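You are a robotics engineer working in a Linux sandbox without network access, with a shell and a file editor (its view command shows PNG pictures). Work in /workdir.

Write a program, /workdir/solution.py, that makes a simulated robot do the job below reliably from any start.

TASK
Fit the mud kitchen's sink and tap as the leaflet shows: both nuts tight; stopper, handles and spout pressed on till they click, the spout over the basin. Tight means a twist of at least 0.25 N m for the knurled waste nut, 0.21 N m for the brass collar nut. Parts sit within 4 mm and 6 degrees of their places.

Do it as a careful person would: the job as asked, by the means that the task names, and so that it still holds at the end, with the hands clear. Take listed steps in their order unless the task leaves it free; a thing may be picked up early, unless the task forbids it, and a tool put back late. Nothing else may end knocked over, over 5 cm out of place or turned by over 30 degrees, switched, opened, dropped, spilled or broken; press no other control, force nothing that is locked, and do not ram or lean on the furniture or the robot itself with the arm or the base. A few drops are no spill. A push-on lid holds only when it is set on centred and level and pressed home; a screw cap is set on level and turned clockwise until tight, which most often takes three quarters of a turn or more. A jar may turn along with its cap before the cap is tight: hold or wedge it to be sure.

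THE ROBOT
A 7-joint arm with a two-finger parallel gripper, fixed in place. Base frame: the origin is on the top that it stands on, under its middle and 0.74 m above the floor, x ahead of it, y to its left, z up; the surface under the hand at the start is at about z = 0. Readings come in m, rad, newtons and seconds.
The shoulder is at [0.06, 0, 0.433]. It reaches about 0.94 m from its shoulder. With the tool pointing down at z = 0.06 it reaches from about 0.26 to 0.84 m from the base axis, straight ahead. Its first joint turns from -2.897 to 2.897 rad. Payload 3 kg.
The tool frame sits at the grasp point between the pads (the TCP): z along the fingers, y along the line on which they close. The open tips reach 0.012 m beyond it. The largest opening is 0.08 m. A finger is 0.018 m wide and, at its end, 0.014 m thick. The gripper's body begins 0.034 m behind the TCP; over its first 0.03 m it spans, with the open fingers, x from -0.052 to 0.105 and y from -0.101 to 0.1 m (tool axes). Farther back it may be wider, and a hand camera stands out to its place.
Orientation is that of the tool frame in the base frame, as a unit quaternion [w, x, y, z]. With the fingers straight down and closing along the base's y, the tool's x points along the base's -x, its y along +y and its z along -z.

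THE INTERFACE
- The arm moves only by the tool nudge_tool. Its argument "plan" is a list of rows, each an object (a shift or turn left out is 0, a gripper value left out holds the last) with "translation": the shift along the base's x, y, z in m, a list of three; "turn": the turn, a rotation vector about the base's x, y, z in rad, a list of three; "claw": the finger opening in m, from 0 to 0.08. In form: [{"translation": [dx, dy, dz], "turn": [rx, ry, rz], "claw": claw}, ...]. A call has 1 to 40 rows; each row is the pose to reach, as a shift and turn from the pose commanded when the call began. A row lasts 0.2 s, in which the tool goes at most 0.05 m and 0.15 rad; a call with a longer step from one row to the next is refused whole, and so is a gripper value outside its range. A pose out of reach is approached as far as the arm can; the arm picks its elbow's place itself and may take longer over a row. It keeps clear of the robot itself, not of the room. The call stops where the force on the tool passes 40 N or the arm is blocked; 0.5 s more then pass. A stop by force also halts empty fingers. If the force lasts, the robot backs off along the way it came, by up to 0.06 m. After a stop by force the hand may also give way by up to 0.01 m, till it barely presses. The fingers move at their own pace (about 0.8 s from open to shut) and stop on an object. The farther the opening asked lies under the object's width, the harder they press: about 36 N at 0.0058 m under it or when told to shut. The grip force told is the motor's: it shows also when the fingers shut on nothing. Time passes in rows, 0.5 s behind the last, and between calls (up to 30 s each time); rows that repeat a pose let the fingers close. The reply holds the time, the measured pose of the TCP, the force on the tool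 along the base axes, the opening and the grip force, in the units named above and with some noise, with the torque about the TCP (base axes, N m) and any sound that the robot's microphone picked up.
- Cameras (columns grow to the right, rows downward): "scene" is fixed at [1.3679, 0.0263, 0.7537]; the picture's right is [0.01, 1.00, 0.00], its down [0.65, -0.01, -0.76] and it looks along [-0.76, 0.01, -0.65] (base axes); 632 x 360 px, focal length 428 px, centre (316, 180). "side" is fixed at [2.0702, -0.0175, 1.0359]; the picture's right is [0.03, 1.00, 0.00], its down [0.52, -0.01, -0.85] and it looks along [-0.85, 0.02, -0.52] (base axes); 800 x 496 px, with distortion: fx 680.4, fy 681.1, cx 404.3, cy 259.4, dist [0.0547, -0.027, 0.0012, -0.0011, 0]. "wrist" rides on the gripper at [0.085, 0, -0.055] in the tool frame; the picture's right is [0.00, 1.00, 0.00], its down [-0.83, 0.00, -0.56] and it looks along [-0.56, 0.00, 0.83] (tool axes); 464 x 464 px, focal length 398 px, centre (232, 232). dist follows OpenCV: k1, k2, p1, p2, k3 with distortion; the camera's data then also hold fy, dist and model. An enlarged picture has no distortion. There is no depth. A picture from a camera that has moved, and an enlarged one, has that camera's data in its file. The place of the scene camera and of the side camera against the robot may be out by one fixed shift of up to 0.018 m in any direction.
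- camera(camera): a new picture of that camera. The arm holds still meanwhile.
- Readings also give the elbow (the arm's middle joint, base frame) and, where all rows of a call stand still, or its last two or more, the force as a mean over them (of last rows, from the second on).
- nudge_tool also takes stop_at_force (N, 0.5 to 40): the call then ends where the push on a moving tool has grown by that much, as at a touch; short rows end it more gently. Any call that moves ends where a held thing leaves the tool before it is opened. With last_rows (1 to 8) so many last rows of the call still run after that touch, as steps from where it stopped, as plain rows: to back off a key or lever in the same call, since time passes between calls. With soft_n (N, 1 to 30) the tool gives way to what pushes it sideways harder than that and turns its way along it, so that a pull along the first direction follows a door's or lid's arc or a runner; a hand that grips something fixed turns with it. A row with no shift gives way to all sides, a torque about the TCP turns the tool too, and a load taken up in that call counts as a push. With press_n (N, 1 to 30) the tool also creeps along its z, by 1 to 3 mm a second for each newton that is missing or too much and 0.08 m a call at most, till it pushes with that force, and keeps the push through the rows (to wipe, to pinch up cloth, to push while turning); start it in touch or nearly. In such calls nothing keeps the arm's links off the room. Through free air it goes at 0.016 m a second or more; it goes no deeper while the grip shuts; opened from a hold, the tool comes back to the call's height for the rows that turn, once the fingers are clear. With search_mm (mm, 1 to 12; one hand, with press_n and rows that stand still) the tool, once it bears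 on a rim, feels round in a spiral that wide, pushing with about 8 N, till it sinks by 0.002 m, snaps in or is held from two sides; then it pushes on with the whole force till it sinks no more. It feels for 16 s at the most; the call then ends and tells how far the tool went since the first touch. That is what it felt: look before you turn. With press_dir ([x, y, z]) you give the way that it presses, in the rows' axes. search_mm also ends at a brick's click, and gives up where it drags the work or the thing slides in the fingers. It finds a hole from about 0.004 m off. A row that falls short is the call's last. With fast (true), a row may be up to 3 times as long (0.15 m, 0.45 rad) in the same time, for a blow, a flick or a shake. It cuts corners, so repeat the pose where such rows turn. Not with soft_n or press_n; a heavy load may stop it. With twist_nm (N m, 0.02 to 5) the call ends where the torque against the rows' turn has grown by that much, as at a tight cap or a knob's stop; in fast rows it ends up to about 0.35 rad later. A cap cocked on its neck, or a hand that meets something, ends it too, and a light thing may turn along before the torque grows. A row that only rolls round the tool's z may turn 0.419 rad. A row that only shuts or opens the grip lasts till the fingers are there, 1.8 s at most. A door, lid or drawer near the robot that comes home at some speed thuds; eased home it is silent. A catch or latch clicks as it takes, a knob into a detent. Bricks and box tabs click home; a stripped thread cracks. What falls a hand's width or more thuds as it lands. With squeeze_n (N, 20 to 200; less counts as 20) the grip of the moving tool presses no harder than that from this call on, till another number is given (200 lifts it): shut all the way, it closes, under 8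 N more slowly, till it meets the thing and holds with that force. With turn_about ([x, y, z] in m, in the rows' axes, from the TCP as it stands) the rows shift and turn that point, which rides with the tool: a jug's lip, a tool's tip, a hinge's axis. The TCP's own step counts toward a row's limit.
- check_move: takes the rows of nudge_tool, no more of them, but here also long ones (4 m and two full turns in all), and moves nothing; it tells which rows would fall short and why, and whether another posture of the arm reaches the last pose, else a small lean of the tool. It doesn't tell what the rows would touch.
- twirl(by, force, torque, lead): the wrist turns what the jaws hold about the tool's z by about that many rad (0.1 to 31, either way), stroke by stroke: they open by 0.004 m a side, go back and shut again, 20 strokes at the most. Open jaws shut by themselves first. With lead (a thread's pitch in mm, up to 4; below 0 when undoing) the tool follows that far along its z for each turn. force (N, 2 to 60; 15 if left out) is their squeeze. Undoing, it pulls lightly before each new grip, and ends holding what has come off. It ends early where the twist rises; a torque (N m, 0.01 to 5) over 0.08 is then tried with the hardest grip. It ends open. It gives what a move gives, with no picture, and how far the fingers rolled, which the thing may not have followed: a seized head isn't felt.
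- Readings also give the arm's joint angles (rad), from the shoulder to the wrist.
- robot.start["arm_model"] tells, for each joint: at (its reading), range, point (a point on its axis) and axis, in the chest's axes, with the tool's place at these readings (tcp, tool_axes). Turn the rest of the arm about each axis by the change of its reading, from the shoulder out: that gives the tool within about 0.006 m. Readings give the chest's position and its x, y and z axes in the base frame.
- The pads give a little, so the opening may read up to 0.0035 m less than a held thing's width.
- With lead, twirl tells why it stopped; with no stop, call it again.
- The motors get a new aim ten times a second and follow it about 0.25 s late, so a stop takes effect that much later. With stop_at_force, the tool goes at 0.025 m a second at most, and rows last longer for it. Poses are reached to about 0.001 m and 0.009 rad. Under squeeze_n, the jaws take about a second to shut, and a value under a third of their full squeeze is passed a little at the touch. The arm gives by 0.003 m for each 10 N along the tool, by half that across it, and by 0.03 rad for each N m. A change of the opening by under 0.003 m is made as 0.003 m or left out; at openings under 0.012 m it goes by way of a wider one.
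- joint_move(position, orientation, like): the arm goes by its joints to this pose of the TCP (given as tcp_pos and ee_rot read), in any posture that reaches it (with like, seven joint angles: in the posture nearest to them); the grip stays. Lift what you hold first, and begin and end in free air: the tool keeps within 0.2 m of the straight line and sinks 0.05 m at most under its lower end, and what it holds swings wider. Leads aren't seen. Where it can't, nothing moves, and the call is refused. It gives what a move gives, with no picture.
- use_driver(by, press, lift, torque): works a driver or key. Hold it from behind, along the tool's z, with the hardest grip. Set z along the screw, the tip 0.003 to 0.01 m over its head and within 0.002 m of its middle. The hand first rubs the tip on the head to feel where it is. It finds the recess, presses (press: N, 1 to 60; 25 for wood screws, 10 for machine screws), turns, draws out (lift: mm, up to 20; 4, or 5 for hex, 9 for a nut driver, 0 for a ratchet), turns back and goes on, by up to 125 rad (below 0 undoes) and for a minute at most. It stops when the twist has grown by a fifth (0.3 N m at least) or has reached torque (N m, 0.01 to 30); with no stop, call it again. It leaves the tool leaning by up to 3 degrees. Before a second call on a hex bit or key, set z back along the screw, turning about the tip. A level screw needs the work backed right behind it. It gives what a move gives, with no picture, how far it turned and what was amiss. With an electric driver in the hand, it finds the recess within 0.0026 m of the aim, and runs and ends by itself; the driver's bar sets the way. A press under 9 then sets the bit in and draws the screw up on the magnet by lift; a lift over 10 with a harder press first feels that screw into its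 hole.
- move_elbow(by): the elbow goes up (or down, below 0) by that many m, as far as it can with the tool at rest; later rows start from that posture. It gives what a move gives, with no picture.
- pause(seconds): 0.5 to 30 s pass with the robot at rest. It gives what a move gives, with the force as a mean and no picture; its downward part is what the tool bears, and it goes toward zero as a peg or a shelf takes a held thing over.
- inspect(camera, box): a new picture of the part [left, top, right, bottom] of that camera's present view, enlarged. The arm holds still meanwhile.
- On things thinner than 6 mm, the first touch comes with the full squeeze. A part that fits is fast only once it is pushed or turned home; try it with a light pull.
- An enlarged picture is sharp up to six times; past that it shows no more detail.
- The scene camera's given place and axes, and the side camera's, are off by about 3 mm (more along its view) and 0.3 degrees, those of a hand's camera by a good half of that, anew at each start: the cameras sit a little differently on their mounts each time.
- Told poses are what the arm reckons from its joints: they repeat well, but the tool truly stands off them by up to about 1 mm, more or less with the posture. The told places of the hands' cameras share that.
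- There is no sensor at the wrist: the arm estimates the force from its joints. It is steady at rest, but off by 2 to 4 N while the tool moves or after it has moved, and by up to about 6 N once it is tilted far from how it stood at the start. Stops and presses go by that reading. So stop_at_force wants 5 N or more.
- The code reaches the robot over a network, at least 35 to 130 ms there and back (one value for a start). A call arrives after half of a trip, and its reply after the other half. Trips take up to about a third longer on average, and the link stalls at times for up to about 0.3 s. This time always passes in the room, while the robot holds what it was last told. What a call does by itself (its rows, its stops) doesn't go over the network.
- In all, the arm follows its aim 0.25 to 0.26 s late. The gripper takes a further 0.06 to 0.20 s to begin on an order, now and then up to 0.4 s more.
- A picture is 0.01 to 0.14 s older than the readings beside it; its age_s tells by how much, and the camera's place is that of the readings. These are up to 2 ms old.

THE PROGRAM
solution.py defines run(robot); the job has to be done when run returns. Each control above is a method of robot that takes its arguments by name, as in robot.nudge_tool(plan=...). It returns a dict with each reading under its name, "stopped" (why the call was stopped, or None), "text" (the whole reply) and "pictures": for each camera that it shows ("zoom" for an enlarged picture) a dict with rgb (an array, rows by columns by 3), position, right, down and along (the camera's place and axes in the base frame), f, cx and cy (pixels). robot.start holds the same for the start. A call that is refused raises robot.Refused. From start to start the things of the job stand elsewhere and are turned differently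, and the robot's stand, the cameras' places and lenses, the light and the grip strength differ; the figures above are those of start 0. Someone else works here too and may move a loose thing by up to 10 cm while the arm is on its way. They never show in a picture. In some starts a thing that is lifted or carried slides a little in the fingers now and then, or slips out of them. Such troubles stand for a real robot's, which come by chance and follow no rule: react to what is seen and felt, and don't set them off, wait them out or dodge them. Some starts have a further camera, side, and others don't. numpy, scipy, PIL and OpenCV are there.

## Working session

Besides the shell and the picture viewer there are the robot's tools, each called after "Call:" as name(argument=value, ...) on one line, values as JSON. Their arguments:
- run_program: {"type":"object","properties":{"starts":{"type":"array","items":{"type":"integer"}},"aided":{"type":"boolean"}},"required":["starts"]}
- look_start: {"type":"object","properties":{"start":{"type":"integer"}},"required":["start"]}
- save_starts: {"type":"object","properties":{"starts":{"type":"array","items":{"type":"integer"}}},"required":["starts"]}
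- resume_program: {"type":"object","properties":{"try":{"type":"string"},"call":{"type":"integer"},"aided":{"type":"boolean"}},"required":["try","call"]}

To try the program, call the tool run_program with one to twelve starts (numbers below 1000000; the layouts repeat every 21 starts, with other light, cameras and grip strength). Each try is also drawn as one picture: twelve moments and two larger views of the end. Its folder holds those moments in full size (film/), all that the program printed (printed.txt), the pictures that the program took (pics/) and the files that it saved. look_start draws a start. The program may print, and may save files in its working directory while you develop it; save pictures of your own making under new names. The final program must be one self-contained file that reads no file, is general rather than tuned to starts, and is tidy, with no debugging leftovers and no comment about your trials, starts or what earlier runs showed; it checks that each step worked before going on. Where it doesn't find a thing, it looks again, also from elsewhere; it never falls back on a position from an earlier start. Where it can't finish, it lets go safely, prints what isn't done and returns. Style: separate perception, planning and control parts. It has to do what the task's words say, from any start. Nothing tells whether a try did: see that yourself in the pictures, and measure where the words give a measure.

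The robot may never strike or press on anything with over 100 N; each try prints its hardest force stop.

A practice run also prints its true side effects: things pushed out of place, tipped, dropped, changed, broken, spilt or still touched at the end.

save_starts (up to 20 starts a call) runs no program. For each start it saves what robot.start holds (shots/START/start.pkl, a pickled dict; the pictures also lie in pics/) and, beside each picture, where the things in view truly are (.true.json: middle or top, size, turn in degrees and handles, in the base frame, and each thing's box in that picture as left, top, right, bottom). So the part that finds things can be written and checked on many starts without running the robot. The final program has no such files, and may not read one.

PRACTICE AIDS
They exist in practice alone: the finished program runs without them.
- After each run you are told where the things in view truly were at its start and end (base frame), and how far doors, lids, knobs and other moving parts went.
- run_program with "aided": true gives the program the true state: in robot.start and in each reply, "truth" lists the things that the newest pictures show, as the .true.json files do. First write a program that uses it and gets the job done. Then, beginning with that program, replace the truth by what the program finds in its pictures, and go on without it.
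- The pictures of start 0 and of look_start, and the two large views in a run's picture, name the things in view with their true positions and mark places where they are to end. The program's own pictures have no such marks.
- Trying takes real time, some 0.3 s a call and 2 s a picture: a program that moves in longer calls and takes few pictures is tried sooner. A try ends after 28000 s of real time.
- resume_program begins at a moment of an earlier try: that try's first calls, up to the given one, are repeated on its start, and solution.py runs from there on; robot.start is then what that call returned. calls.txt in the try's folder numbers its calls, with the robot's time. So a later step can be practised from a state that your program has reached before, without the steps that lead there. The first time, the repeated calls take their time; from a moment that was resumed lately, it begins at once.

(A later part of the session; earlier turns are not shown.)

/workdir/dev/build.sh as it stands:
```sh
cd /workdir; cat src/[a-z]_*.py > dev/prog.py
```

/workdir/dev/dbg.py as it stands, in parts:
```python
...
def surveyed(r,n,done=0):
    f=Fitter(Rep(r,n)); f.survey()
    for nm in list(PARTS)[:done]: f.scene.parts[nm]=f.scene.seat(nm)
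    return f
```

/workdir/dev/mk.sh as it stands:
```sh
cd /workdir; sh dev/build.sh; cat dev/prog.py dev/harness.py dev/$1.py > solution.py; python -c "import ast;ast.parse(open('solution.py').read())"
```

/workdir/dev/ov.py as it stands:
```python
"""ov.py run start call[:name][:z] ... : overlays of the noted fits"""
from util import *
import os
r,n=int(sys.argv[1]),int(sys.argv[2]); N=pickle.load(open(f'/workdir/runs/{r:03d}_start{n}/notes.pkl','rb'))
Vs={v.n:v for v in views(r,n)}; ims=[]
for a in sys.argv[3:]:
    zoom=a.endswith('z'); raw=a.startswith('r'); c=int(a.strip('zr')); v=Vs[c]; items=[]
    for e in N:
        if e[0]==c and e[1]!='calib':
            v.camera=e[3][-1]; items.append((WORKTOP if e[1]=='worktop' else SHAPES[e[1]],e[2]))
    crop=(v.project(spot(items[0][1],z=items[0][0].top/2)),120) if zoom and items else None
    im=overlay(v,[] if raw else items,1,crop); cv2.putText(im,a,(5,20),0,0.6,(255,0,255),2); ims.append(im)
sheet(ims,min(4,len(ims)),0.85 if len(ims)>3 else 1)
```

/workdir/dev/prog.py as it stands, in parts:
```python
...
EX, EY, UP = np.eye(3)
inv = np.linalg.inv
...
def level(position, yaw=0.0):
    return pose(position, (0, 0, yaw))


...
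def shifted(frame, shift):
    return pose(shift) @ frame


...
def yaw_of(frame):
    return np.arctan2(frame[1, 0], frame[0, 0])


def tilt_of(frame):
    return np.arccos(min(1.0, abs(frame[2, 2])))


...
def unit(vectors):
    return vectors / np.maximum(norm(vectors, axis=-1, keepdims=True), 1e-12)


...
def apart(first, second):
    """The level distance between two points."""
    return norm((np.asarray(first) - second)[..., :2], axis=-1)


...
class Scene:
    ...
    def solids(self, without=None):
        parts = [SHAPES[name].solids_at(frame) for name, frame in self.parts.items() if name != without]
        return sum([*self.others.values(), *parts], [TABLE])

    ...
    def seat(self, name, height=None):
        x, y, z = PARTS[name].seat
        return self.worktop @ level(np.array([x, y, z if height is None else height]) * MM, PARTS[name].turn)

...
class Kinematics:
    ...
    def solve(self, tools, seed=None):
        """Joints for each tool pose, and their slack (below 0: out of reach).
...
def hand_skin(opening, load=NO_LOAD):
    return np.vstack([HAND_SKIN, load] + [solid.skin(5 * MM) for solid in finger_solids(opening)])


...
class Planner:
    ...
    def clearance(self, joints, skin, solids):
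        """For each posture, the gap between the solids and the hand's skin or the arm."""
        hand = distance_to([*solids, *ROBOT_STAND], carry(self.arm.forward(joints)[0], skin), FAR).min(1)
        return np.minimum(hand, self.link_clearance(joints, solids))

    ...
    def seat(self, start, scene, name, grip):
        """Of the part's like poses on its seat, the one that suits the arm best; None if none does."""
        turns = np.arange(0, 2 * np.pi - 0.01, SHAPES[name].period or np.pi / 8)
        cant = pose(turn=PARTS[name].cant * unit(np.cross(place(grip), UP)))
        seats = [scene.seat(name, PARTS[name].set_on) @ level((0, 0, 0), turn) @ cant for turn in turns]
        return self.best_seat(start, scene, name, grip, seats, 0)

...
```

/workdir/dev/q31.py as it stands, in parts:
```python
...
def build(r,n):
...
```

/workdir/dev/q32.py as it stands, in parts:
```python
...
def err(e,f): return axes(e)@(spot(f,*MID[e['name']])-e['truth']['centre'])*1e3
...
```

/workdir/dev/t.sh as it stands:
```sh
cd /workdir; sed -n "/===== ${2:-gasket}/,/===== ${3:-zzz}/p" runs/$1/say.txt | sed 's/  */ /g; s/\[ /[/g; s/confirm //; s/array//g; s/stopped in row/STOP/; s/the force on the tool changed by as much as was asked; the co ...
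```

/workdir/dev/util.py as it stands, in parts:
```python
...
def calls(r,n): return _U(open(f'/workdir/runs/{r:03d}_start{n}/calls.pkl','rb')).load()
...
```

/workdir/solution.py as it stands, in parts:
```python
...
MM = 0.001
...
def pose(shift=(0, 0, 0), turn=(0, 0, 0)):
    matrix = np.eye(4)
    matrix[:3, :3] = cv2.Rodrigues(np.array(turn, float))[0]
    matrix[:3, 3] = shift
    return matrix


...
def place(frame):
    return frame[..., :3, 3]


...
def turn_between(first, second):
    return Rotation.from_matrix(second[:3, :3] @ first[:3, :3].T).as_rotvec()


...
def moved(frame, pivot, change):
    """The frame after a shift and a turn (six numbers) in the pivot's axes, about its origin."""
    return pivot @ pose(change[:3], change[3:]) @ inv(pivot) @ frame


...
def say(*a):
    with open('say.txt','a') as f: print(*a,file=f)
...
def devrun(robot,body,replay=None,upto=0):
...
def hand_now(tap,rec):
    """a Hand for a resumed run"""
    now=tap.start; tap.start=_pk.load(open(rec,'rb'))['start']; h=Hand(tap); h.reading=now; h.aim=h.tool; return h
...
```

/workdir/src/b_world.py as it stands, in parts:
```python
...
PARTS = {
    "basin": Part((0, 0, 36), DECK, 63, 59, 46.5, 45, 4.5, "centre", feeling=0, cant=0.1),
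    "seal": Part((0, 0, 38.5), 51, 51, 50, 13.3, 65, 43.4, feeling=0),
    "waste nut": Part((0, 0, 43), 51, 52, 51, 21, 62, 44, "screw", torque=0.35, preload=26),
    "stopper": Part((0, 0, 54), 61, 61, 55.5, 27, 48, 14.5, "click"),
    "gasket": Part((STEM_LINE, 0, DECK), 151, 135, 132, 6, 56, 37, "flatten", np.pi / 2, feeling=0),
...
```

View /workdir/v.png

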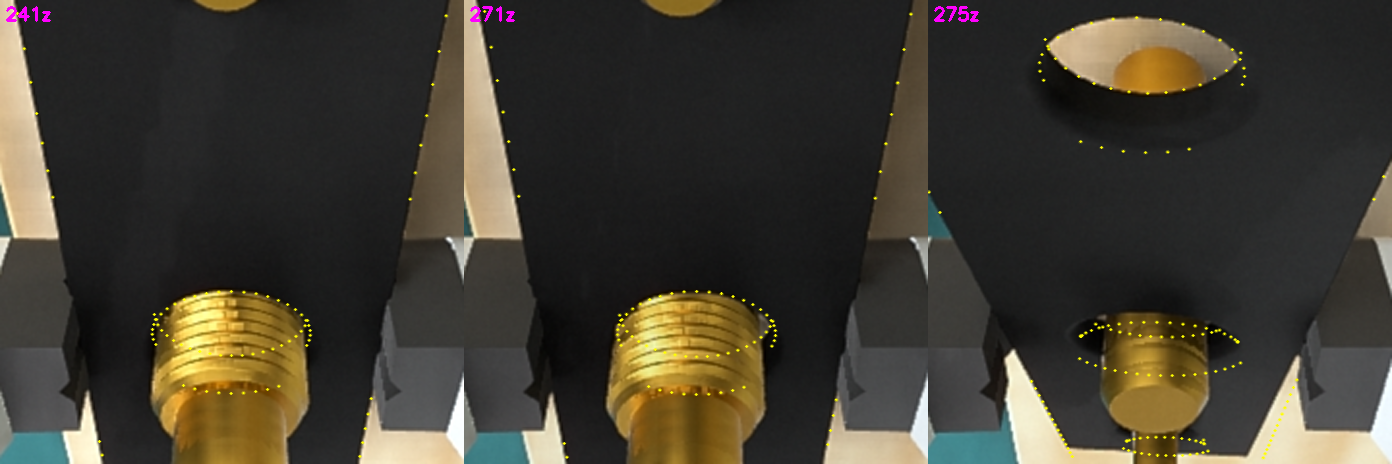

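```bash
cd /workdir; grep -c "sticks on the stems" runs/05[0-5]_*/say.txt runs/04[5-9]_*/say.txt | grep -v ":0"; for s in 16 9 0 3 11; do echo "--- $s"; sh dev/t.sh 055_start$s gasket bridge | sed -n "/saf': 28/,/pushed/p" | head -15 | cut -c1-75; done; grep " W " runs/055_start{4,16,9}/say.txt
```

```text
runs/052_start4/say.txt:1
runs/055_start4/say.txt:2
--- 16
 225 1 {'saf': 28} t457 [297.5 -351. 139.3] F [0.3, 0.1, 5.7] w 0.0368 
 226 1 {'saf': 28} t458 [297.4 -351. 139.3] F [0.7, 0.7, 11.2] w 0.0368 
 227 1 {'saf': 28} t459 [297.5 -350.8 139. ] F [0.1, 1.9, 15.0] w 0.0368 
 228 1 {'saf': 28} t460 [297.9 -351. 137.3] F [-0.7, 2.3, 15.1] w 0.0368 
 229 1 {'saf': 28} t460 [297.7 -350.7 135.3] F [0.7, 0.3, 15.0] w 0.0368 
 230 1 {'saf': 28} t461 [297.5 -350.8 133.1] F [1.1, 1.1, 15.0] w 0.0368 
 231 1 {'saf': 28} t462 [297.6 -350.8 131. ] F [0.4, 1.2, 14.3] w 0.0368 
 232 1 {'saf': 28} t463 [297.7 -350.9 129.5] F [1.4, 1.8, 14.8] w 0.0368 
 233 1 {'saf': 28} t463 [297.4 -350.9 127.2] F [1.2, 1.3, 14.1] w 0.0368 
 234 1 {'saf': 28} t464 [297.6 -350.9 125. ] F [1.1, 1.0, 14.3] w 0.0368 
 235 1 {'saf': 28} t465 [297.8 -350.9 121. ] F [3.0, 1.8, 8.9] w 0.0368 
 236 1 {'saf': 28} t466 [297.7 -350.9 120.9] F [3.4, -0.3, 8.5] w 0.0368 
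 237 1 {'saf': 28} t467 [297.7 -350.7 120.2] F [3.5, -0.9, 8.7] w 0.0368 
* 237 pushed 113.9981
 247 1 {'saf': 28} t490 [297.9 -350.2 132.3] F [1.8, -0.9, 1.5] w 0.0338 
--- 9
 205 1 {'saf': 28} t439 [297.7 -349.5 136.3] F [-1.6, 1.4, 3.5] w 0.0371 
 206 1 {'saf': 28} t440 [297.7 -349.5 136.2] F [-2.9, 3.1, 9.5] w 0.0371 
 207 1 {'saf': 28} t441 [298.1 -350.4 134.7] F [-2.7, 0.7, 11.4] w 0.0371 
 208 1 {'saf': 28} t442 [298.4 -350.1 133.4] F [-1.1, 1.0, 11.9] w 0.0371 
 209 1 {'saf': 28} t442 [298.4 -350.4 131. ] F [0.2, -0.1, 9.0] w 0.0371 
 210 1 {'saf': 28} t443 [298.4 -350.1 129.8] F [-0.5, -1.7, 9.1] w 0.0371 
 211 1 {'saf': 28} t444 [298.1 -350. 127.4] F [-0.7, -2.4, 9.0] w 0.0371 
 212 1 {'saf': 28} t445 [298. -349.8 126.3] F [-1.2, -2.3, 10.4] w 0.0371 
 213 1 {'saf': 28} t446 [297.9 -349.6 123.2] F [-0.7, -2.9, 10.3] w 0.0371 
 214 1 {'saf': 28} t447 [298.1 -349.5 121.8] F [-0.6, -1.0, 11.9] w 0.0371 
 215 1 {'saf': 28} t447 [297.6 -349.8 119.2] F [-0.3, -0.2, 9.5] w 0.0371 
* 215 pushed 114.4594
 225 1 {'saf': 28} t473 [298. -349.8 131.6] F [-0.3, -0.4, 2.6] w 0.0342 
 226 1 {'saf': 28} t474 [297.9 -349.9 131.5] F [-2.2, 1.6, 10.6] w 0.0342 
 227 1 {'saf': 28} t474 [298.3 -350.2 129.5] F [0.2, -0.7, 11.4] w 0.0342 
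--- 0
 191 1 {'saf': 28} t410 [458.4 -36.4 139.1] F [-0.4, 2.4, 7.3] w 0.0368 
 192 1 {'saf': 28} t411 [458.7 -36.8 138.7] F [-1.3, 1.5, 11.4] w 0.0368 
 193 1 {'saf': 28} t412 [458.6 -37.2 137.3] F [-0.6, 2.6, 10.9] w 0.0368 
 194 1 {'saf': 28} t413 [458.7 -36.7 135.2] F [0.2, 0.0, 11.1] w 0.0368 
 195 1 {'saf': 28} t414 [458.7 -36.8 132.8] F [-0.4, 1.3, 11.4] w 0.0368 
 196 1 {'saf': 28} t414 [458.7 -36.8 131.4] F [0.3, 1.0, 11.0] w 0.0368 
 197 1 {'saf': 28} t415 [458.4 -36.8 128.8] F [0.1, 1.3, 11.0] w 0.0368 
 198 1 {'saf': 28} t416 [458.8 -36.7 127.6] F [-0.7, 1.5, 10.4] w 0.0368 
 199 1 {'saf': 28} t417 [458.6 -36.9 125.3] F [0.1, 1.7, 11.8] w 0.0368 
 200 1 {'saf': 28} t417 [458.2 -37. 122.3] F [0.5, 2.8, 8.9] w 0.0368 
 201 1 {'saf': 28} t418 [458.2 -36.9 120.6] F [0.2, 1.8, 8.7] w 0.0368 
* 201 pushed 114.7606
 212 1 {'saf': 28} t443 [459. -36.6 132.2] F [0.5, 0.9, 3.5] w 0.0336 
 213 1 {'saf': 28} t444 [458.8 -36.9 130.8] F [1.7, 0.9, 6.9] w 0.0336 
 214 1 {'saf': 28} t445 [458.6 -36.8 127.9] F [1.0, 1.2, 7.4] w 0.0339 
--- 3
 227 1 {'saf': 28} t455 [529.1 -107.3 139.7] F [-2.1, -0.8, 5.4] w 0.0369 
 228 1 {'saf': 28} t456 [529.2 -107.3 139.6] F [-3.8, -0.5, 10.4] w 0.0369 
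 229 1 {'saf': 28} t457 [529.6 -107.4 138.8] F [-5.2, -0.3, 13.1] w 0.0369 
 230 1 {'saf': 28} t458 [529.9 -107.4 137.3] F [-4.3, -1.3, 14.2] w 0.0369 
 231 1 {'saf': 28} t458 [530.1 -107.5 134.9] F [-3.3, -0.8, 14.9] w 0.0369 
 232 1 {'saf': 28} t459 [529.8 -107. 133.8] F [-1.8, -2.3, 15.3] w 0.0369 
 233 1 {'saf': 28} t460 [529.7 -107.3 131.2] F [-2.8, -0.2, 14.5] w 0.0369 
 234 1 {'saf': 28} t461 [529.4 -107.4 129.6] F [-0.1, -0.8, 14.6] w 0.0369 
 235 1 {'saf': 28} t462 [529.4 -107.2 128.1] F [-1.5, -2.5, 14.9] w 0.0369 
 236 1 {'saf': 28} t462 [529.2 -107.2 126. ] F [1.2, -4.0, 14.7] w 0.0369 
 237 1 {'saf': 28} t463 [528.9 -107.3 124.2] F [-0.3, -2.3, 14.7] w 0.0369 
 238 1 {'saf': 28} t464 [529. -107.7 119. ] F [-0.2, -2.6, 8.0] w 0.0369 
* 238 pushed 112.9967
 248 1 {'saf': 28} t488 [528.6 -107.2 132. ] F [-1.2, -0.9, 2.1] w 0.0334 
 249 1 {'saf': 28} t489 [528.6 -107.3 131.2] F [-3.2, -1.3, 6.5] w 0.0334 
--- 11
 255 1 {'saf': 28} t523 [450.9 298. 139. ] F [-2.8, -4.8, 6.9] w 0.0367 
 256 1 {'saf': 28} t524 [451.3 298.3 138.6] F [-3.6, -5.3, 10.6] w 0.0367 
 257 1 {'saf': 28} t525 [451.4 298.6 137.1] F [-2.8, -4.5, 11.9] w 0.0367 
 258 1 {'saf': 28} t525 [451.8 298.6 135.7] F [-2.9, -4.3, 11.8] w 0.0367 
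 259 1 {'saf': 28} t526 [451.7 298.6 133.6] F [-1.7, -2.8, 11.1] w 0.0367 
 260 1 {'saf': 28} t527 [451.5 298.5 132.4] F [-1.7, -2.7, 11.7] w 0.0367 
 261 1 {'saf': 28} t528 [451.4 298.7 130. ] F [-2.2, -2.7, 12.3] w 0.0367 
 262 1 {'saf': 28} t528 [451.5 298.3 127.7] F [-1.0, -2.5, 12.4] w 0.0367 
 263 1 {'saf': 28} t529 [451.5 298.7 126. ] F [-1.2, -1.9, 12.6] w 0.0367 
 264 1 {'saf': 28} t530 [451.5 298.5 124. ] F [-1.2, -2.6, 12.8] w 0.0367 
 265 1 {'saf': 28} t531 [451.4 298.1 119.9] F [-1.6, -2.0, 7.8] w 0.037 
* 265 pushed 114.0809
 275 1 {'saf': 28} t554 [450.6 297.7 132.5] F [-0.6, -1.3, 3.4] w 0.0339 
 276 1 {'saf': 28} t555 [450.7 297.7 132.2] F [-3.9, -2.7, 11.1] w 0.0333 
 277 1 {'saf': 28} t556 [450.4 297.6 128. ] F [0.5, 0.5, 3.7] w 0.0336 
runs/055_start4/say.txt:* 35 W [ 432.8 -400.6   -0. ] [-0.121  0.038  0.097] mount [ 87.2  -1.1 -54.7]
runs/055_start16/say.txt:* 33 W [ 434.3 -351.1   -0. ] [-0.069 -0.192 -0.227] mount [ 86.4   1.5 -55.4]
runs/055_start9/say.txt:* 33 W [ 433.9 -349.8   -0. ] [ 0.011 -0.068 -0.02 ] mount [ 85.   -1.5 -55.4]
```

```bash
cd /workdir; cat > dev/e11.py <<'EOF'
"""gasket stuck on the stems' shoulders"""
def body(tap):
    h=hand_now(tap,'/workdir/runs/055_start4/calls.pkl'); h.run([h.aim]*2); base=h.tool; h.aim=base
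    def go(dx=0,dy=0,yaw=0,dz=0,n=3):
        h.run([moved(base,pose(place(base)),(dx*MM,dy*MM,dz*MM,0,0,yaw))]*n); say('   ',dx,dy,yaw,dz,'yaw',round(turn_between(base,h.tool)[2],3),h.reading['moment'])
    for step in STEPS: go(*step)
def run(robot): devrun(robot,body)
EOF
sh dev/mk.sh e11; echo "STEPS=[(0,0,0),(0,1,0),(0,2,0),(0,3,0),(0,1,0),(1.5,1,0),(-1.5,1,0),(0,1,.02),(0,1,.04),(0,1,-.02),(0,1,-.04),(0,-2,0)]" >> solution.py; grep -n "^ *239\|^239" runs/055_start4/calls.txt | cut -c1-200
```

```text
239:239 536.0 s nudge_tool
```

Call:
resume_program(try="055_start4", call=239, aided=true)

```text
start 4: the program ran to its end; ended at 552 s after 13 calls; force stops 1, the hardest at 48 N; side effects: sk gasket is still touched; picture: runs/056_start4/film.png
truly, at the start (base frame, m): small steel basin middle [0.441, -0.761, 0.031], turned 92.0 degrees; red waste seal middle [0.284, -0.643, 0.018], turned 115.0 degrees; black tap gasket middle [0.294, -0.072, 0.023], turned 87.0 degrees; chrome tap bridge middle [0.42, -0.143, 0.01], turned 96.0 degrees; knurled waste nut middle [0.175, -0.677, 0.009], turned 97.0 degrees; black sink stopper middle [0.262, -0.725, 0.015], turned 89.0 degrees; brass collar nut middle [0.555, -0.215, 0.007], turned 95.0 degrees; red tap handle middle [0.505, -0.084, 0.013], turned 67.0 degrees; blue tap handle middle [0.483, -0.008, 0.013], turned 82.0 degrees; swan neck spout middle [0.249, -0.01, 0.069], turned -3.0 degrees; leaflet middle [0.074, -0.39, 0.133], turned 91.0 degrees
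truly, at the end (base frame, m): small steel basin middle [0.435, -0.4, 0.067], turned 111.0 degrees; red waste seal middle [0.434, -0.4, 0.041], turned 138.0 degrees; black tap gasket middle [0.298, -0.401, 0.115], turned 89.0 degrees; chrome tap bridge middle [0.42, -0.143, 0.01], turned 96.0 degrees; knurled waste nut middle [0.434, -0.4, 0.052], turned 103.0 degrees; black sink stopper middle [0.434, -0.4, 0.069], turned 89.0 degrees; brass collar nut middle [0.555, -0.215, 0.007], turned 95.0 degrees; red tap handle middle [0.505, -0.084, 0.013], turned 67.0 degrees; blue tap handle middle [0.483, -0.008, 0.013], turned 82.0 degrees; swan neck spout middle [0.249, -0.01, 0.069], turned -3.0 degrees; leaflet middle [0.074, -0.39, 0.133], turned 91.0 degrees; ribbed seal rest middle [0.284, -0.643, 0.008], turned 115.0 degrees; tap parts board middle [0.274, -0.05, 0.015], turned 87.0 degrees
```

```bash
cd /workdir; cut -c1-150 runs/056_start4/say.txt
```

```text
   1 nudge 2  t537 [ 297.5 -400.1  126.8] F [-0.9, 10.1, 29.9] w 0.037 q3 -0.05 q5 0.06
   2 nudge 3  t538 [ 297.5 -399.9  126.6] F [-0.6, 10.2, 29.0] w 0.037 q3 -0.05 q5 0.06
    0 0 0 0 yaw 0.0 [-0.28, 0.01, -0.16]
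   3 nudge 3  t540 [ 297.  -399.7  119.9] F [1.5, 4.6, 11.0] w 0.037 q3 -0.05 q5 0.06
    0 1 0 0 yaw 0.0 [-0.51, 0.06, -0.1]
   4 nudge 3  t541 [ 297.  -399.7  119.8] F [2.1, 1.0, 8.6] w 0.037 q3 -0.05 q5 0.06
    0 2 0 0 yaw 0.0 [-0.49, 0.08, -0.07]
   5 nudge 3  t542 [ 297.  -399.6  119.6] F [1.9, -1.2, 7.6] w 0.037 q3 -0.06 q5 0.06
    0 3 0 0 yaw 0.0 [-0.58, 0.09, -0.11]
   6 nudge 3  t543 [ 297.  -399.6  119.5] F [0.9, 5.3, 10.2] w 0.037 q3 -0.06 q5 0.06
    0 1 0 0 yaw 0.0 [-0.6, 0.07, -0.12]
   7 nudge 3  t544 [ 297.1 -399.8  119.4] F [-1.8, 4.0, 9.6] w 0.037 q3 -0.06 q5 0.06
    1.5 1 0 0 yaw -0.003 [-0.64, 0.06, -0.17]
   8 nudge 3  t546 [ 296.8 -399.8  119.2] F [4.6, 2.6, 7.6] w 0.037 q3 -0.06 q5 0.06
    -1.5 1 0 0 yaw 0.003 [-0.66, 0.07, -0.02]
   9 nudge 3  t547 [ 296.7 -399.8  119.1] F [1.1, 5.4, 9.4] w 0.037 q3 -0.06 q5 0.06
    0 1 0.02 0 yaw 0.006 [-0.57, 0.04, -0.32]
   10 nudge 3  t548 [ 296.8 -399.8  119.1] F [2.7, 4.6, 6.8] w 0.037 q3 -0.05 q5 0.06
    0 1 0.04 0 yaw 0.008 [-0.52, 0.03, -0.87]
   11 nudge 3  t549 [ 297.5 -399.7  118.9] F [4.0, 2.6, 5.5] w 0.037 q3 -0.06 q5 0.06
    0 1 -0.02 0 yaw -0.008 [-0.43, 0.21, 0.4]
   12 nudge 3  t551 [ 297.7 -399.6  118.8] F [3.0, 1.9, 5.4] w 0.037 q3 -0.07 q5 0.06
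    0 1 -0.04 0 yaw -0.014 [-0.34, 0.26, 0.7]
   13 nudge 3  t552 [ 297.5 -399.6  118.4] F [4.8, 11.6, 6.7] w 0.037 q3 -0.06 q5 0.07
    0 -2 0 0 yaw -0.011 [-0.55, 0.21, -0.31]
real time 15
```

```bash
cd /workdir; sh dev/t.sh 055_start10 spout | head -70; sh dev/t.sh 055_start10 seal "waste nut" | grep -v "^ " | head -30; sh dev/t.sh 055_start14 basin seal | sed -n 1,45p
```

```text
===== spout
 415 4 t907 [371.7 274.4 245.6] F [-0.6, -0.6, -0.1] w 0.05 
 416 6 t909 [258.1 164.7 167.9] F [2.7, 0.3, 0.7] w 0.05 
 417 1 t910 [248.4 154.4 165. ] F [2.5, 1.2, -1.2] w 0.05 
* 419 spout sup 0.85 col 0.99 [181.1 99.1 10.4] d [-0.4 -0.8 -0. ] r [-0. -0. 0.011]
 420 3 t912 [238.8 147.1 148.9] F [2.4, 0.1, 0.1] w 0.05 
 421 8 {'saf': 10} t914 [221. 131.5 116.7] F [3.1, 1.8, 0.6] w 0.05 
* 423 spout sup 0.85 col 0.99 [181.6 100.1 10.4] d [1. 0.5 0. ] r [0. -0. -0.009]
 424 4 t918 [220.9 131.6 116.9] F [2.2, 1.1, 1.3] w 0.0153 
 425 6 t919 [220.4 131.4 156.8] F [1.2, 0.8, -0.9] w 0.0153 
* 427 spout sup 0.88 col 0.99 [181.9 100.1 49.8] d [0.7 -0.3 -0.5] r [0.002 -0.003 0.003]
 428 16 t925 [432. 323.5 297. ] F [0.3, -0.4, -0.2] w 0.0153 
 429 3 t926 [450.8 345.3 273.8] F [2.2, -0.4, 1.8] w 0.0153 
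* 431 spout sup 0.84 col 0.98 [453.3 298.9 160.2] d [1.2 -2.8 -5.7] r [-0.032 -0.021 -0.004]
 432 1 {'saf': 7} t929 [450.4 344.6 270.4] F [1.6, -0.5, -0.3] w 0.0153 
 433 1 {'saf': 7} t930 [451. 345.8 267.3] F [1.7, 0.2, 1.1] w 0.0153 
 434 1 {'saf': 7} t930 [451.4 345.8 265.9] F [2.2, 0.0, 1.9] w 0.0153 
 435 6 {'saf': 7} t932 [451. 345.8 241.9] F [1.3, 0.7, 3.1] w 0.0153 
* 435 set on spout 129.0509 [-0.383 -0.484 -6.949]
# the spout does not go onto its seat; trying again
 436 8 {'saf': 28} t934 [450.7 345.6 281.8] F [1.1, -1.0, -0.3] w 0.0153 
* 438 spout sup 0.87 col 1.00 [449.7 296.6 168.3] d [-0.7 0.5 -0.4] r [0.016 0.012 0.001]
 439 1 t936 [449.9 345.3 280. ] F [2.3, -0.2, 0.9] w 0.0153 
* 441 spout sup 0.81 col 0.98 [450.6 294.9 167.9] d [-3.1 -0.8 1.5] r [-0.005 0.017 0.012]
 442 1 {'saf': 7} t939 [449.9 345.4 276.8] F [1.5, -0.1, 0.2] w 0.0153 
 443 1 {'saf': 7} t939 [450.6 346.2 273. ] F [1.3, -1.0, 0.3] w 0.0153 
 444 1 {'saf': 7} t940 [449. 346.3 269.4] F [3.3, -0.6, 0.6] w 0.0153 
 445 1 {'saf': 7} t941 [450.3 345.9 266.7] F [1.8, -0.4, 1.7] w 0.0153 
 446 1 {'saf': 7} t942 [450.2 345.7 265.4] F [0.4, -0.7, 1.0] w 0.0153 
 447 6 {'saf': 7} t943 [450.6 345.9 258.4] F [0.9, 0.4, 1.4] w 0.0153  STOP 4: 
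 448 4 {'press_n': 10, 'search_mm': 5, 'press_dir': [0, 0, -1]} t947 [450.8 347.9 241.1] F [1.7, 0.0, 3.4] w 0.015  the tool went since the 
* 448 set on spout 129.0481 [-1.101 -0.663 -6.952]
# the spout does not go onto its seat; trying again
 449 9 {'saf': 28} t950 [450.8 347.3 280.7] F [2.1, 0.1, 0.6] w 0.015 
* 451 spout sup 0.85 col 1.00 [449.7 298.5 165.5] d [2.5 0.9 -3.2] r [0.003 -0.019 0.006]
 452 19 t957 [112.4 510.1 141.3] F [0.0, -1.8, 3.1] w 0.015 
 453 joint 0 t958 [112.5 510.3 141.1] F [0.1, -1.9, 2.8] w 0.015 
 454 14 {'saf': 7} t961 [112.8 509.9 100.7] F [-0.3, -1.1, 2.1] w 0.015 
* 454 set down spout 0.8499 0.7016 [0.196 0.523 0.008 1. ]
 455 4 t962 [112.4 510.1 109.8] F [-1.2, -0.5, 2.6] w 0.0452 
 456 10 {'saf': 15} t965 [80.9 515.3 148. ] F [-0.7, -1.0, 2.4] w 0.0452 
# the spout cannot be brought to its seat in this grip; trying again
 457 9 {'saf': 28} t968 [80.7 515.1 188.5] F [0.2, -1.0, 1.2] w 0.0452 
 458 10 t970 [165.4 565.9 359.6] F [1.7, -0.3, 0.0] w 0.0799 
 461 14 t975 [81.7 578.1 221.4] F [1.1, 0.2, 0.9] w 0.0799 
 464 14 t980 [142.7 491.3 222.1] F [-0.8, 0.1, 0.3] w 0.0799 
 467 17 t985 [225. 585.7 221.7] F [-0.4, -0.5, 0.0] w 0.0799 
 468 joint 0 t986 [225.1 585.8 222. ] F [0.4, -1.2, 0.6] w 0.0799 
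* 470 stray spout 0.66 mid [150.3 587.9 10.5] tilt 92 true [148.0, 586.0, 10.0] tilt 93
 471 4 t1014 [225.1 585.8 221.8] F [0.3, -1.2, 0.5] w 0.05 
 472 26 t1020 [168.4 549.6 81.3] F [-0.3, 0.3, 1.4] w 0.05 
 473 2 t1021 [166. 546.8 75.8] F [1.1, -0.8, -0.7] w 0.05 
 474 joint 0 t1023 [166.5 547.6 75.8] F [-1.8, 0.3, 0.8] w 0.05 
* 476 spout sup 0.69 col 0.77 [220.9 594.6 12.9] d [-0.3 0. -0. ] r [0. 0.001 0. ]
 477 3 t1025 [166.2 548. 54.8] F [-0.7, -1.1, 1.0] w 0.05 
 478 9 {'saf': 10} t1028 [167.7 548.3 14.9] F [-0.8, -0.3, 0.9] w 0.05 
* 480 spout sup 0.81 col 0.78 [220.8 595.1 12.9] d [0.5 0. -0.2] r [-0. -0.01 -0. ]
 481 4 t1031 [167.6 548.4 15.2] F [-1.4, -0.4, -0.1] w 0.0153 
 482 6 t1032 [167.9 548.5 54.9] F [-0.3, -0.7, -0.9] w 0.0153 
* 484 spout sup 0.79 col 0.95 [221.1 595.2 52.1] d [-0.2 0.2 0. ] r [0.003 -0.003 -0.018]
 485 21 t1042 [396.5 373.2 223.6] F [2.1, 0.8, 0.3] w 0.0153 
 486 9 t1044 [455.3 298.1 237.6] F [4.9, 0.4, -0.9] w 0.0153 
* 488 spout sup 0.83 col 0.98 [449.8 296.8 169.4] d [-0.7 0.4 3. ] r [0.006 0.013 0.02 ]
 489 1 {'saf': 7} t1046 [455.5 299. 233.9] F [3.4, 0.0, 0.0] w 0.0153 
 490 1 {'saf': 7} t1047 [455.2 298.6 230.8] F [4.4, 0.4, 0.3] w 0.0153 
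 491 1 {'saf': 7} t1048 [454.6 297.8 226.8] F [4.6, 0.1, 0.0] w 0.0153 
 492 1 {'saf': 7} t1048 [455. 298.2 223. ] F [3.9, 1.0, -0.8] w 0.0153 
 493 1 {'saf': 7} t1049 [455.1 298.1 221. ] F [4.6, 1.1, 0.7] w 0.0153 
 494 1 {'saf': 7} t1050 [455. 298. 219.8] F [3.5, 0.9, 0.1] w 0.0153 
 495 6 {'saf': 7} t1052 [455.1 297.9 203.7] F [4.2, 0.4, 0.6] w 0.0153  STOP 6: 
===== seal
* 61 seal sup 0.86 col 0.95 [698.9 220.2 15.4] d [-0.2 0.3 0. ] r [0. 0. 0.]
* 65 seal sup 0.84 col 0.98 [699.2 220.2 15.4] d [0.2 0. 0. ] r [0. 0. 0.]
# the seal is not in the fingers; trying again
* 83 stray seal 0.89 mid [698.5 220.2 17.9] tilt 177 true [698.0, 221.0, 18.0] tilt 0
* 88 seal sup 0.80 col 0.90 [698.6 220.1 15.9] d [-0.2 0.2 0. ] r [0. 0. 0.]
* 92 seal sup 0.71 col 0.88 [698.9 220.1 15.9] d [-0.3 -0.1 0. ] r [0. 0. 0.]
# the seal is not in the fingers; trying again
* 113 stray seal 0.88 mid [701.6 218. 18.3] tilt 177 true [701.0, 218.0, 18.0] tilt 0
* 117 seal sup 0.78 col 0.91 [701.5 218.3 16.3] d [0. -0.2 -0. ] r [-0. 0. -0.]
* 121 seal sup 0.61 col 0.83 [701.7 218. 16.3] d [-0.1 0.3 0. ] r [-0. 0. -0.]
* 125 seal sup 0.71 col 0.83 [701.5 218.5 56.2] d [-0.1 -0. -0.2] r [0.004 -0.001 2.093]
* 129 seal sup 0.84 col 0.84 [448.7 433.5 65.3] d [-1.5 -0.5 -0.8] r [0.026 -0.011 0. ]
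* 134 set on seal 50.5846 [-0.079 0.185 0.585]
* 140 seal sup 0.92 col 0.86 [450. 433.7 45.3] d [0.1 0.2 1. ] r [0.004 -0.028 0. ]
* 140 inspect seal [0. 0.007 0.029]
# the seal is fitted
===== waste nut
===== basin
 32 4 t81 [389.4 364.3 264.5] F [-0.7, -1.9, -1.0] w 0.0448 
 33 12 t84 [703.4 373.9 124.1] F [-0.3, 1.2, 0.5] w 0.0448 
 34 2 t86 [727.8 361.3 104.7] F [-1.4, -1.7, 0.1] w 0.0448 
* 36 basin sup 0.87 col 0.97 [791.3 425.7 0. ] d [-0.6 0.9 0. ] r [0. 0. 0.]
 37 3 t88 [729.6 365.2 85.4] F [-1.3, -0.8, 1.9] w 0.0448 
 38 8 {'saf': 10} t90 [736.4 372.2 46.6] F [-0.9, 0.2, 1.2] w 0.0448 
* 40 basin sup 0.77 col 0.94 [791. 425.9 0. ] d [-0.3 0.2 0. ] r [0. 0. 0.]
 41 4 t94 [737.7 372. 49.4] F [-2.5, 0.3, 5.0] w 0.0061 
 42 5 t96 [736.4 372.3 85.9] F [-1.4, -0.7, -2.8] w 0.0053 
* 44 basin sup 0.87 col 0.84 [786.5 421.4 31.3] d [0.8 -1.1 2.9] r [0.002 -0.037 -0.003]
 45 7 t100 [643. 396.4 184.9] F [-0.7, -1.4, -3.0] w 0.0053 
 46 14 t104 [402.1 384.2 164.7] F [-0.5, -0.3, -1.3] w 0.0053 
* 48 basin sup 0.79 col 0.97 [450.4 433.4 106.6] d [-0.1 0.2 -2.6] r [-0.006 0.027 -0.002]
# the basin has moved in the fingers; trying again
 49 9 {'saf': 28} t108 [401.7 384.5 205.3] F [-1.6, -0.5, -3.3] w 0.0053 
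* 51 basin sup 0.69 col 0.97 [451.8 433.7 147.8] d [1.8 -0.1 1.1] r [0.003 -0.021 0.002]
 52 1 t110 [403.4 383.5 197.1] F [-0.2, -0.6, -1.1] w 0.0053 
 53 2 t112 [400.5 384.4 166.3] F [-1.4, -2.4, -2.7] w 0.0053 
* 55 basin sup 0.79 col 0.96 [448.4 434.1 108. ] d [-1.8 0.1 -1.1] r [-0.004 0.022 -0.003]
# the basin has moved in the fingers; trying again
 56 9 {'saf': 28} t116 [400.1 384.6 205.2] F [-1.9, 0.2, -1.6] w 0.0053 
* 58 basin sup 0.75 col 0.98 [448.8 433.9 149.7] d [-0.1 -0.3 2.6] r [0.005 -0.026 0.003]
 59 20 t123 [772.1 353.5 99.8] F [-2.5, 0.7, -2.1] w 0.0053 
 60 14 {'saf': 7} t126 [771.9 354. 58.6] F [-0.1, -0.2, -1.1] w 0.0053 
* 60 set down basin 0.0749 0.2526 [0.79 0.422 0.005 1. ]
 61 4 t128 [772.6 354.1 62.1] F [-1.2, 0.0, -0.8] w 0.0353 
 62 10 {'saf': 15} t130 [772.6 353.5 112.3] F [-1.7, -0.9, -1.3] w 0.0353 
# the basin cannot be brought to its seat in this grip; trying again
 63 9 {'saf': 28} t133 [773. 354.2 152.2] F [-1.4, -1.9, -1.7] w 0.0353 
 64 14 t136 [789.5 384.3 356.5] F [-2.0, 0.8, -0.8] w 0.0802 
 67 3 t139 [791.3 403.7 261.2] F [-1.7, -0.5, -0.2] w 0.0802 
 70 19 t144 [716. 374.8 246.7] F [-1.5, 1.1, 0.8] w 0.0802 
 73 20 t150 [778.1 426.6 261.4] F [-1.0, -0.3, -0.8] w 0.0802 
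* 75 stray basin 0.93 mid [790.3 417.2 30.4] tilt 1 true [790.0, 417.0, 31.0] tilt 0
 76 4 t166 [777.9 426.6 261.3] F [-1.0, -0.1, -0.9] w 0.0448 
 77 6 t168 [726.6 379.5 117.7] F [-0.8, -1.5, -0.2] w 0.0448 
 78 joint 0 t169 [726.4 380. 117.8] F [-1.4, 0.7, -1.6] w 0.0448 
 79 2 t170 [720.5 358.7 104.9] F [-1.7, -0.3, -1.3] w 0.0448 
* 81 basin sup 0.79 col 1.00 [790.5 417.6 0. ] d [0.1 -0.1 0. ] r [0. 0. 0.]
 82 3 t173 [724.6 362.4 85.1] F [-1.0, 0.0, 0.0] w 0.0448 
 83 8 {'saf': 10} t175 [731.6 368.3 46.8] F [-2.9, 0.6, 0.7] w 0.0448 
* 85 basin sup 0.64 col 0.99 [790.8 418.1 0. ] d [0.7 -0.1 0. ] r [0. 0. 0.]
 86 4 t178 [732.3 369.4 49.4] F [-1.9, 0.5, 3.0] w 0.0042 
 87 5 t180 [731. 368.5 85.7] F [-1.4, -0.6, -3.1] w 0.0034 
```

```bash
cd /workdir/dev; cat dbg.py | head -40; cat > q38.py <<'EOF'
from q31 import *
from q32 import *
for e in build(55,10):
    if e['name']=='spout' and e['first'] is not None and e['truth']:
        print(e['id'],'prior',err(e,e['tool']@inv(e['first'])).round(1),'fit',err(e,e['fit']).round(1),e['truth']['tilt'],e['truth']['centre'])
EOF
python q38.py; cd ..; sh dev/t.sh 055_start10 seal "waste nut" | sed -n 5,12p;  sh dev/t.sh 055_start10 seal "waste nut" | grep -A4 -e "\* 92" -e "\* 121"
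```

```text
"""state after the survey of a record"""
from util import *
import prog
class Rep:
    Refused=RuntimeError
    def __init__(s,r,n): d=calls(r,n); s.start=d['start']; s.c=d['calls']; s.i=0
    def __getattr__(s,name):
        def f(**k):
            nm,_,r=s.c[s.i]; s.i+=1; assert nm==name,(s.i,nm,name)
            if isinstance(r,Exception): raise r
            return r
        return f
prog.note=lambda *a:None
def surveyed(r,n,done=0):
    f=Fitter(Rep(r,n)); f.survey()
    for nm in list(PARTS)[:done]: f.scene.parts[nm]=f.scene.seat(nm)
    return f
(55, 10, 427) prior [ 1.  -0.5 -2. ] fit [ 0.5 -0.2 -2.4] 2 [0.215, 0.127, 0.109]
(55, 10, 431) prior [ 1.9  0.1 -2. ] fit [ 1.5  1.6 -7.2] 0 [0.45, 0.34, 0.226]
(55, 10, 438) prior [ 2.5 -1.3 -2.1] fit [ 2.   0.4 -8.3] 1 [0.45, 0.34, 0.234]
(55, 10, 441) prior [ 1.9 -1.6 -1.5] fit [ 3.6  0.1 -6.8] 0 [0.45, 0.34, 0.232]
(55, 10, 451) prior [ 1.3 -0.9 -2.1] fit [ 1.6 -0.  -9.8] 2 [0.45, 0.341, 0.233]
(55, 10, 484) prior [-4.2  0.9 -0. ] fit [-4.   1.3  0.7] 93 [0.147, 0.585, 0.05]
(55, 10, 488) prior [-0.5  0.9 -4.5] fit [-0.3  1.2 -1.9] 2 [0.449, 0.339, 0.229]
 62 3 t128 [698.4 220.3 69.1] F [-0.8, -0.6, -0.1] w 0.0646 
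 63 8 {'saf': 10} t131 [698.5 220.6 28.4] F [-0.8, 0.2, 1.1] w 0.0646 
* 65 seal sup 0.84 col 0.98 [699.2 220.2 15.4] d [0.2 0. 0. ] r [0. 0. 0.]
 66 4 t134 [698.8 220.6 28.9] F [-1.0, 0.2, 1.1] w 0.0439 
 67 6 t136 [698.4 220.2 68.8] F [-0.1, 0.7, 0.4] w 0.0428 
# the seal is not in the fingers; trying again
 70 9 {'saf': 28} t139 [698.4 220.3 109.2] F [-0.4, -0.7, -0.9] w 0.0428 
 71 7 t142 [712. 185. 359.2] F [-0.8, 0.2, -0.4] w 0.0799 
* 92 seal sup 0.71 col 0.88 [698.9 220.1 15.9] d [-0.3 -0.1 0. ] r [0. 0. 0.]
 93 4 t181 [699.1 219.6 29.3] F [-0.1, -0.5, 1.8] w 0.0364 
 94 6 t183 [698.7 219. 69.2] F [-0.8, -0.3, -1.0] w 0.0432 
# the seal is not in the fingers; trying again
 97 9 {'saf': 28} t186 [699.3 219.2 108.8] F [-0.5, 0.0, 0.7] w 0.0432 
--
* 121 seal sup 0.61 col 0.83 [701.7 218. 16.3] d [-0.1 0.3 0. ] r [-0. 0. -0.]
 122 4 t239 [702.3 217.6 29.7] F [-1.1, 0.5, 1.6] w 0.0435 
 123 5 t240 [701.9 217.9 69.8] F [-1.2, -0.6, -0.2] w 0.0435 
* 125 seal sup 0.71 col 0.83 [701.5 218.5 56.2] d [-0.1 -0. -0.2] r [0.004 -0.001 2.093]
 126 5 t244 [672.6 261.4 134.4] F [0.2, 0.1, -1.2] w 0.0435 
```

```bash
cd /workdir; grep -B2 -h "seal is not in the fingers" runs/04[5-9]_*/say.txt runs/05[0-5]_*/say.txt | cut -c1-110 | head -30; grep -c "seal is not in the fingers" runs/04[5-9]_*/say.txt runs/05[0-5]_*/say.txt | grep -v ":0"; grep -e "^ *448 " -e "^ *435 " runs/055_start10/say.txt; cd dev; python ov.py 55 10 65 69 92 96
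```

```text
# dropped; trying again
   78 nudge 9 {'stop_at_force': 28} t157 [686.9 -81.  171.7] F [-0.9, -0.2, -1.7] w 0.0432 q3 0.24 q5 -0.24
# the seal is not in the fingers
--
# dropped; trying again
   79 nudge 9 {'stop_at_force': 28} t156 [ 451.9 -544.1  171.9] F [-0.2, -0.6, 0.2] w 0.0438 q3 -0.10 q5 0.10
# the seal is not in the fingers
--
   66 nudge 4  t134 [698.8 220.6  28.9] F [-1.0, 0.2, 1.1] w 0.0439 q3 -0.13 q5 0.21
   67 nudge 6  t136 [698.4 220.2  68.8] F [-0.1, 0.7, 0.4] w 0.0428 q3 -0.14 q5 0.21
# the seal is not in the fingers; trying again
--
   93 nudge 4  t181 [699.1 219.6  29.3] F [-0.1, -0.5, 1.8] w 0.0364 q3 0.15 q5 -0.17
   94 nudge 6  t183 [698.7 219.   69.2] F [-0.8, -0.3, -1.0] w 0.0432 q3 0.16 q5 -0.17
# the seal is not in the fingers; trying again
runs/053_start5/say.txt:1
runs/053_start9/say.txt:1
runs/055_start10/say.txt:2
   435 nudge 6 {'stop_at_force': 7} t932 [451.  345.8 241.9] F [1.3, 0.7, 3.1] w 0.0153 q3 0.13 q5 -0.45
   448 nudge 4 {'press_n': 10, 'search_mm': 5, 'press_dir': [0, 0, -1]} t947 [450.8 347.9 241.1] F [1.7, 0.0, 3.4] w 0.015 q3 0.14 q5 -0.45 the tool went since the first touch: [0.0005, 0.0009, -0.0167] stopped in row 4: it sank and bears again, or is held from two sides; the commanded pose is now the measured one
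```

View /workdir/v.png

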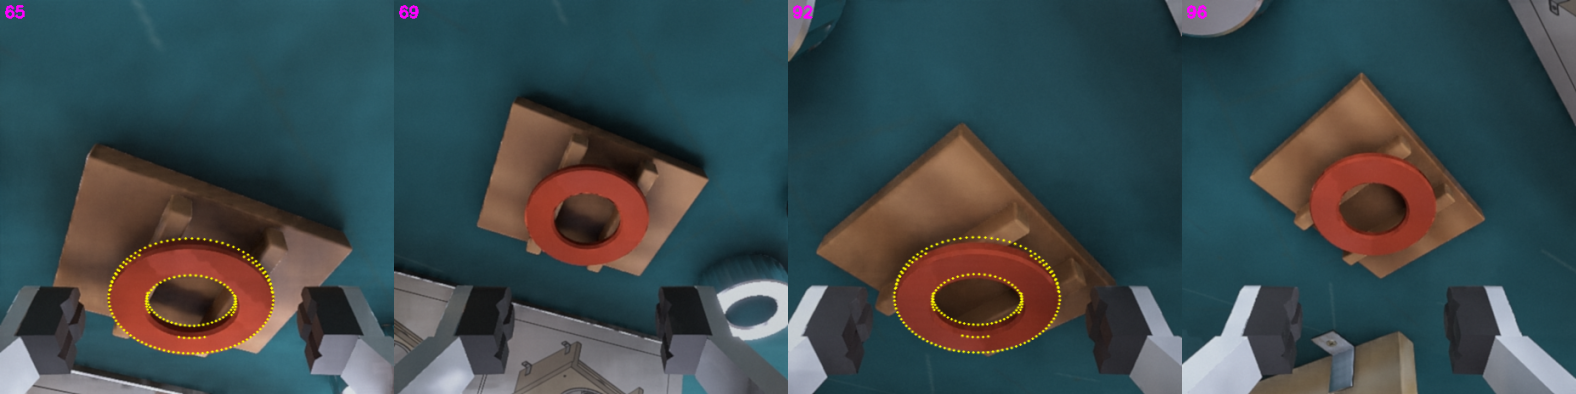

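```bash
cd /workdir/dev; cat > q39.py <<'EOF'
from q31 import *
from dbg import *
for n in (14,0,3,4,5,7,9,10,11,12,13,16):
    f=surveyed(55,n); P=f.planner
    for e in [e for e in build(55,n) if e['name']=='basin' and e['first'] is not None]:
        if e['tool'][2,3]<.15 or e['tool'][2,3]>.18: continue
        grip=inv(e['fit'])@e['tool']; part=PARTS['basin']
        cant=pose(turn=part.cant*unit(np.cross(place(grip),UP)))
        yaw=yaw_of(inv(f.scene.seat('basin'))@e['fit']); seat=f.scene.seat('basin',part.set_on)@level((0,0,0),yaw)@cant
        tools=[shifted(seat@grip,h*UP) for h in (.004,.05)]; j,sl=P.arm.solve(tools)
        sol=f.scene.solids('basin')
        print(e['id'],'grip',(place(grip)*1e3).round(1),'r %.1f'%(apart(place(grip),0)*1e3),'tilt %.3f'%tilt_of(grip),'slack',sl.round(2),'gap',(P.clearance(j,hand_skin(part.width*MM),sol)*1e3).round(1),flush=True)
EOF
python q39.py 2>&1 | tail -30
```

```text
(55, 14, 48) grip [-53.3 -53.5  49.4] r 75.5 tilt 0.347 slack [-1.    0.23] gap [ 7.8 56. ]
(55, 14, 55) grip [-53.4 -53.5  49.5] r 75.5 tilt 0.348 slack [-1.    0.26] gap [ 8.4 56. ]
(55, 14, 93) grip [-65.2  38.1  49.4] r 75.5 tilt 0.323 slack [0.63 0.6 ] gap [10.1 56.1]
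(55, 0, 49) grip [-54.  -52.4  48. ] r 75.2 tilt 0.351 slack [0.72 0.68] gap [ 8.4 54.4]
(55, 3, 48) grip [-70.8 -17.5  45.4] r 73.0 tilt 0.338 slack [0.94 0.9 ] gap [ 5.8 44.5]
(55, 4, 70) grip [-53.5 -54.2  49.4] r 76.2 tilt 0.329 slack [0.45 0.45] gap [10.2 56.3]
(55, 5, 48) grip [-51.5 -54.3  50.3] r 74.9 tilt 0.322 slack [0.72 0.68] gap [11. 57.]
(55, 7, 48) grip [-72.  -19.6  48.5] r 74.7 tilt 0.329 slack [0.68 0.63] gap [ 9.2 48.8]
(55, 9, 51) grip [-75.8   0.3  50.1] r 75.8 tilt 0.344 slack [0.79 0.75] gap [10.7 56.7]
(55, 10, 44) grip [-51.1 -54.8  49.5] r 75.0 tilt 0.317 slack [0.55 0.45] gap [10.3 56.2]
(55, 11, 45) grip [-34.9 -65.   45.3] r 73.8 tilt 0.355 slack [0.76 0.69] gap [ 5.4 51.4]
(55, 12, 43) grip [-17.8 -71.9  47.4] r 74.1 tilt 0.330 slack [1.04 1.06] gap [ 7.9 53.9]
(55, 13, 45) grip [  1.  -74.2  48. ] r 74.2 tilt 0.329 slack [1.04 1.01] gap [ 8.5 54.5]
(55, 16, 69) grip [73.5 19.1 49. ] r 76.0 tilt 0.323 slack [1.06 1.06] gap [ 9.7 55.7]
```

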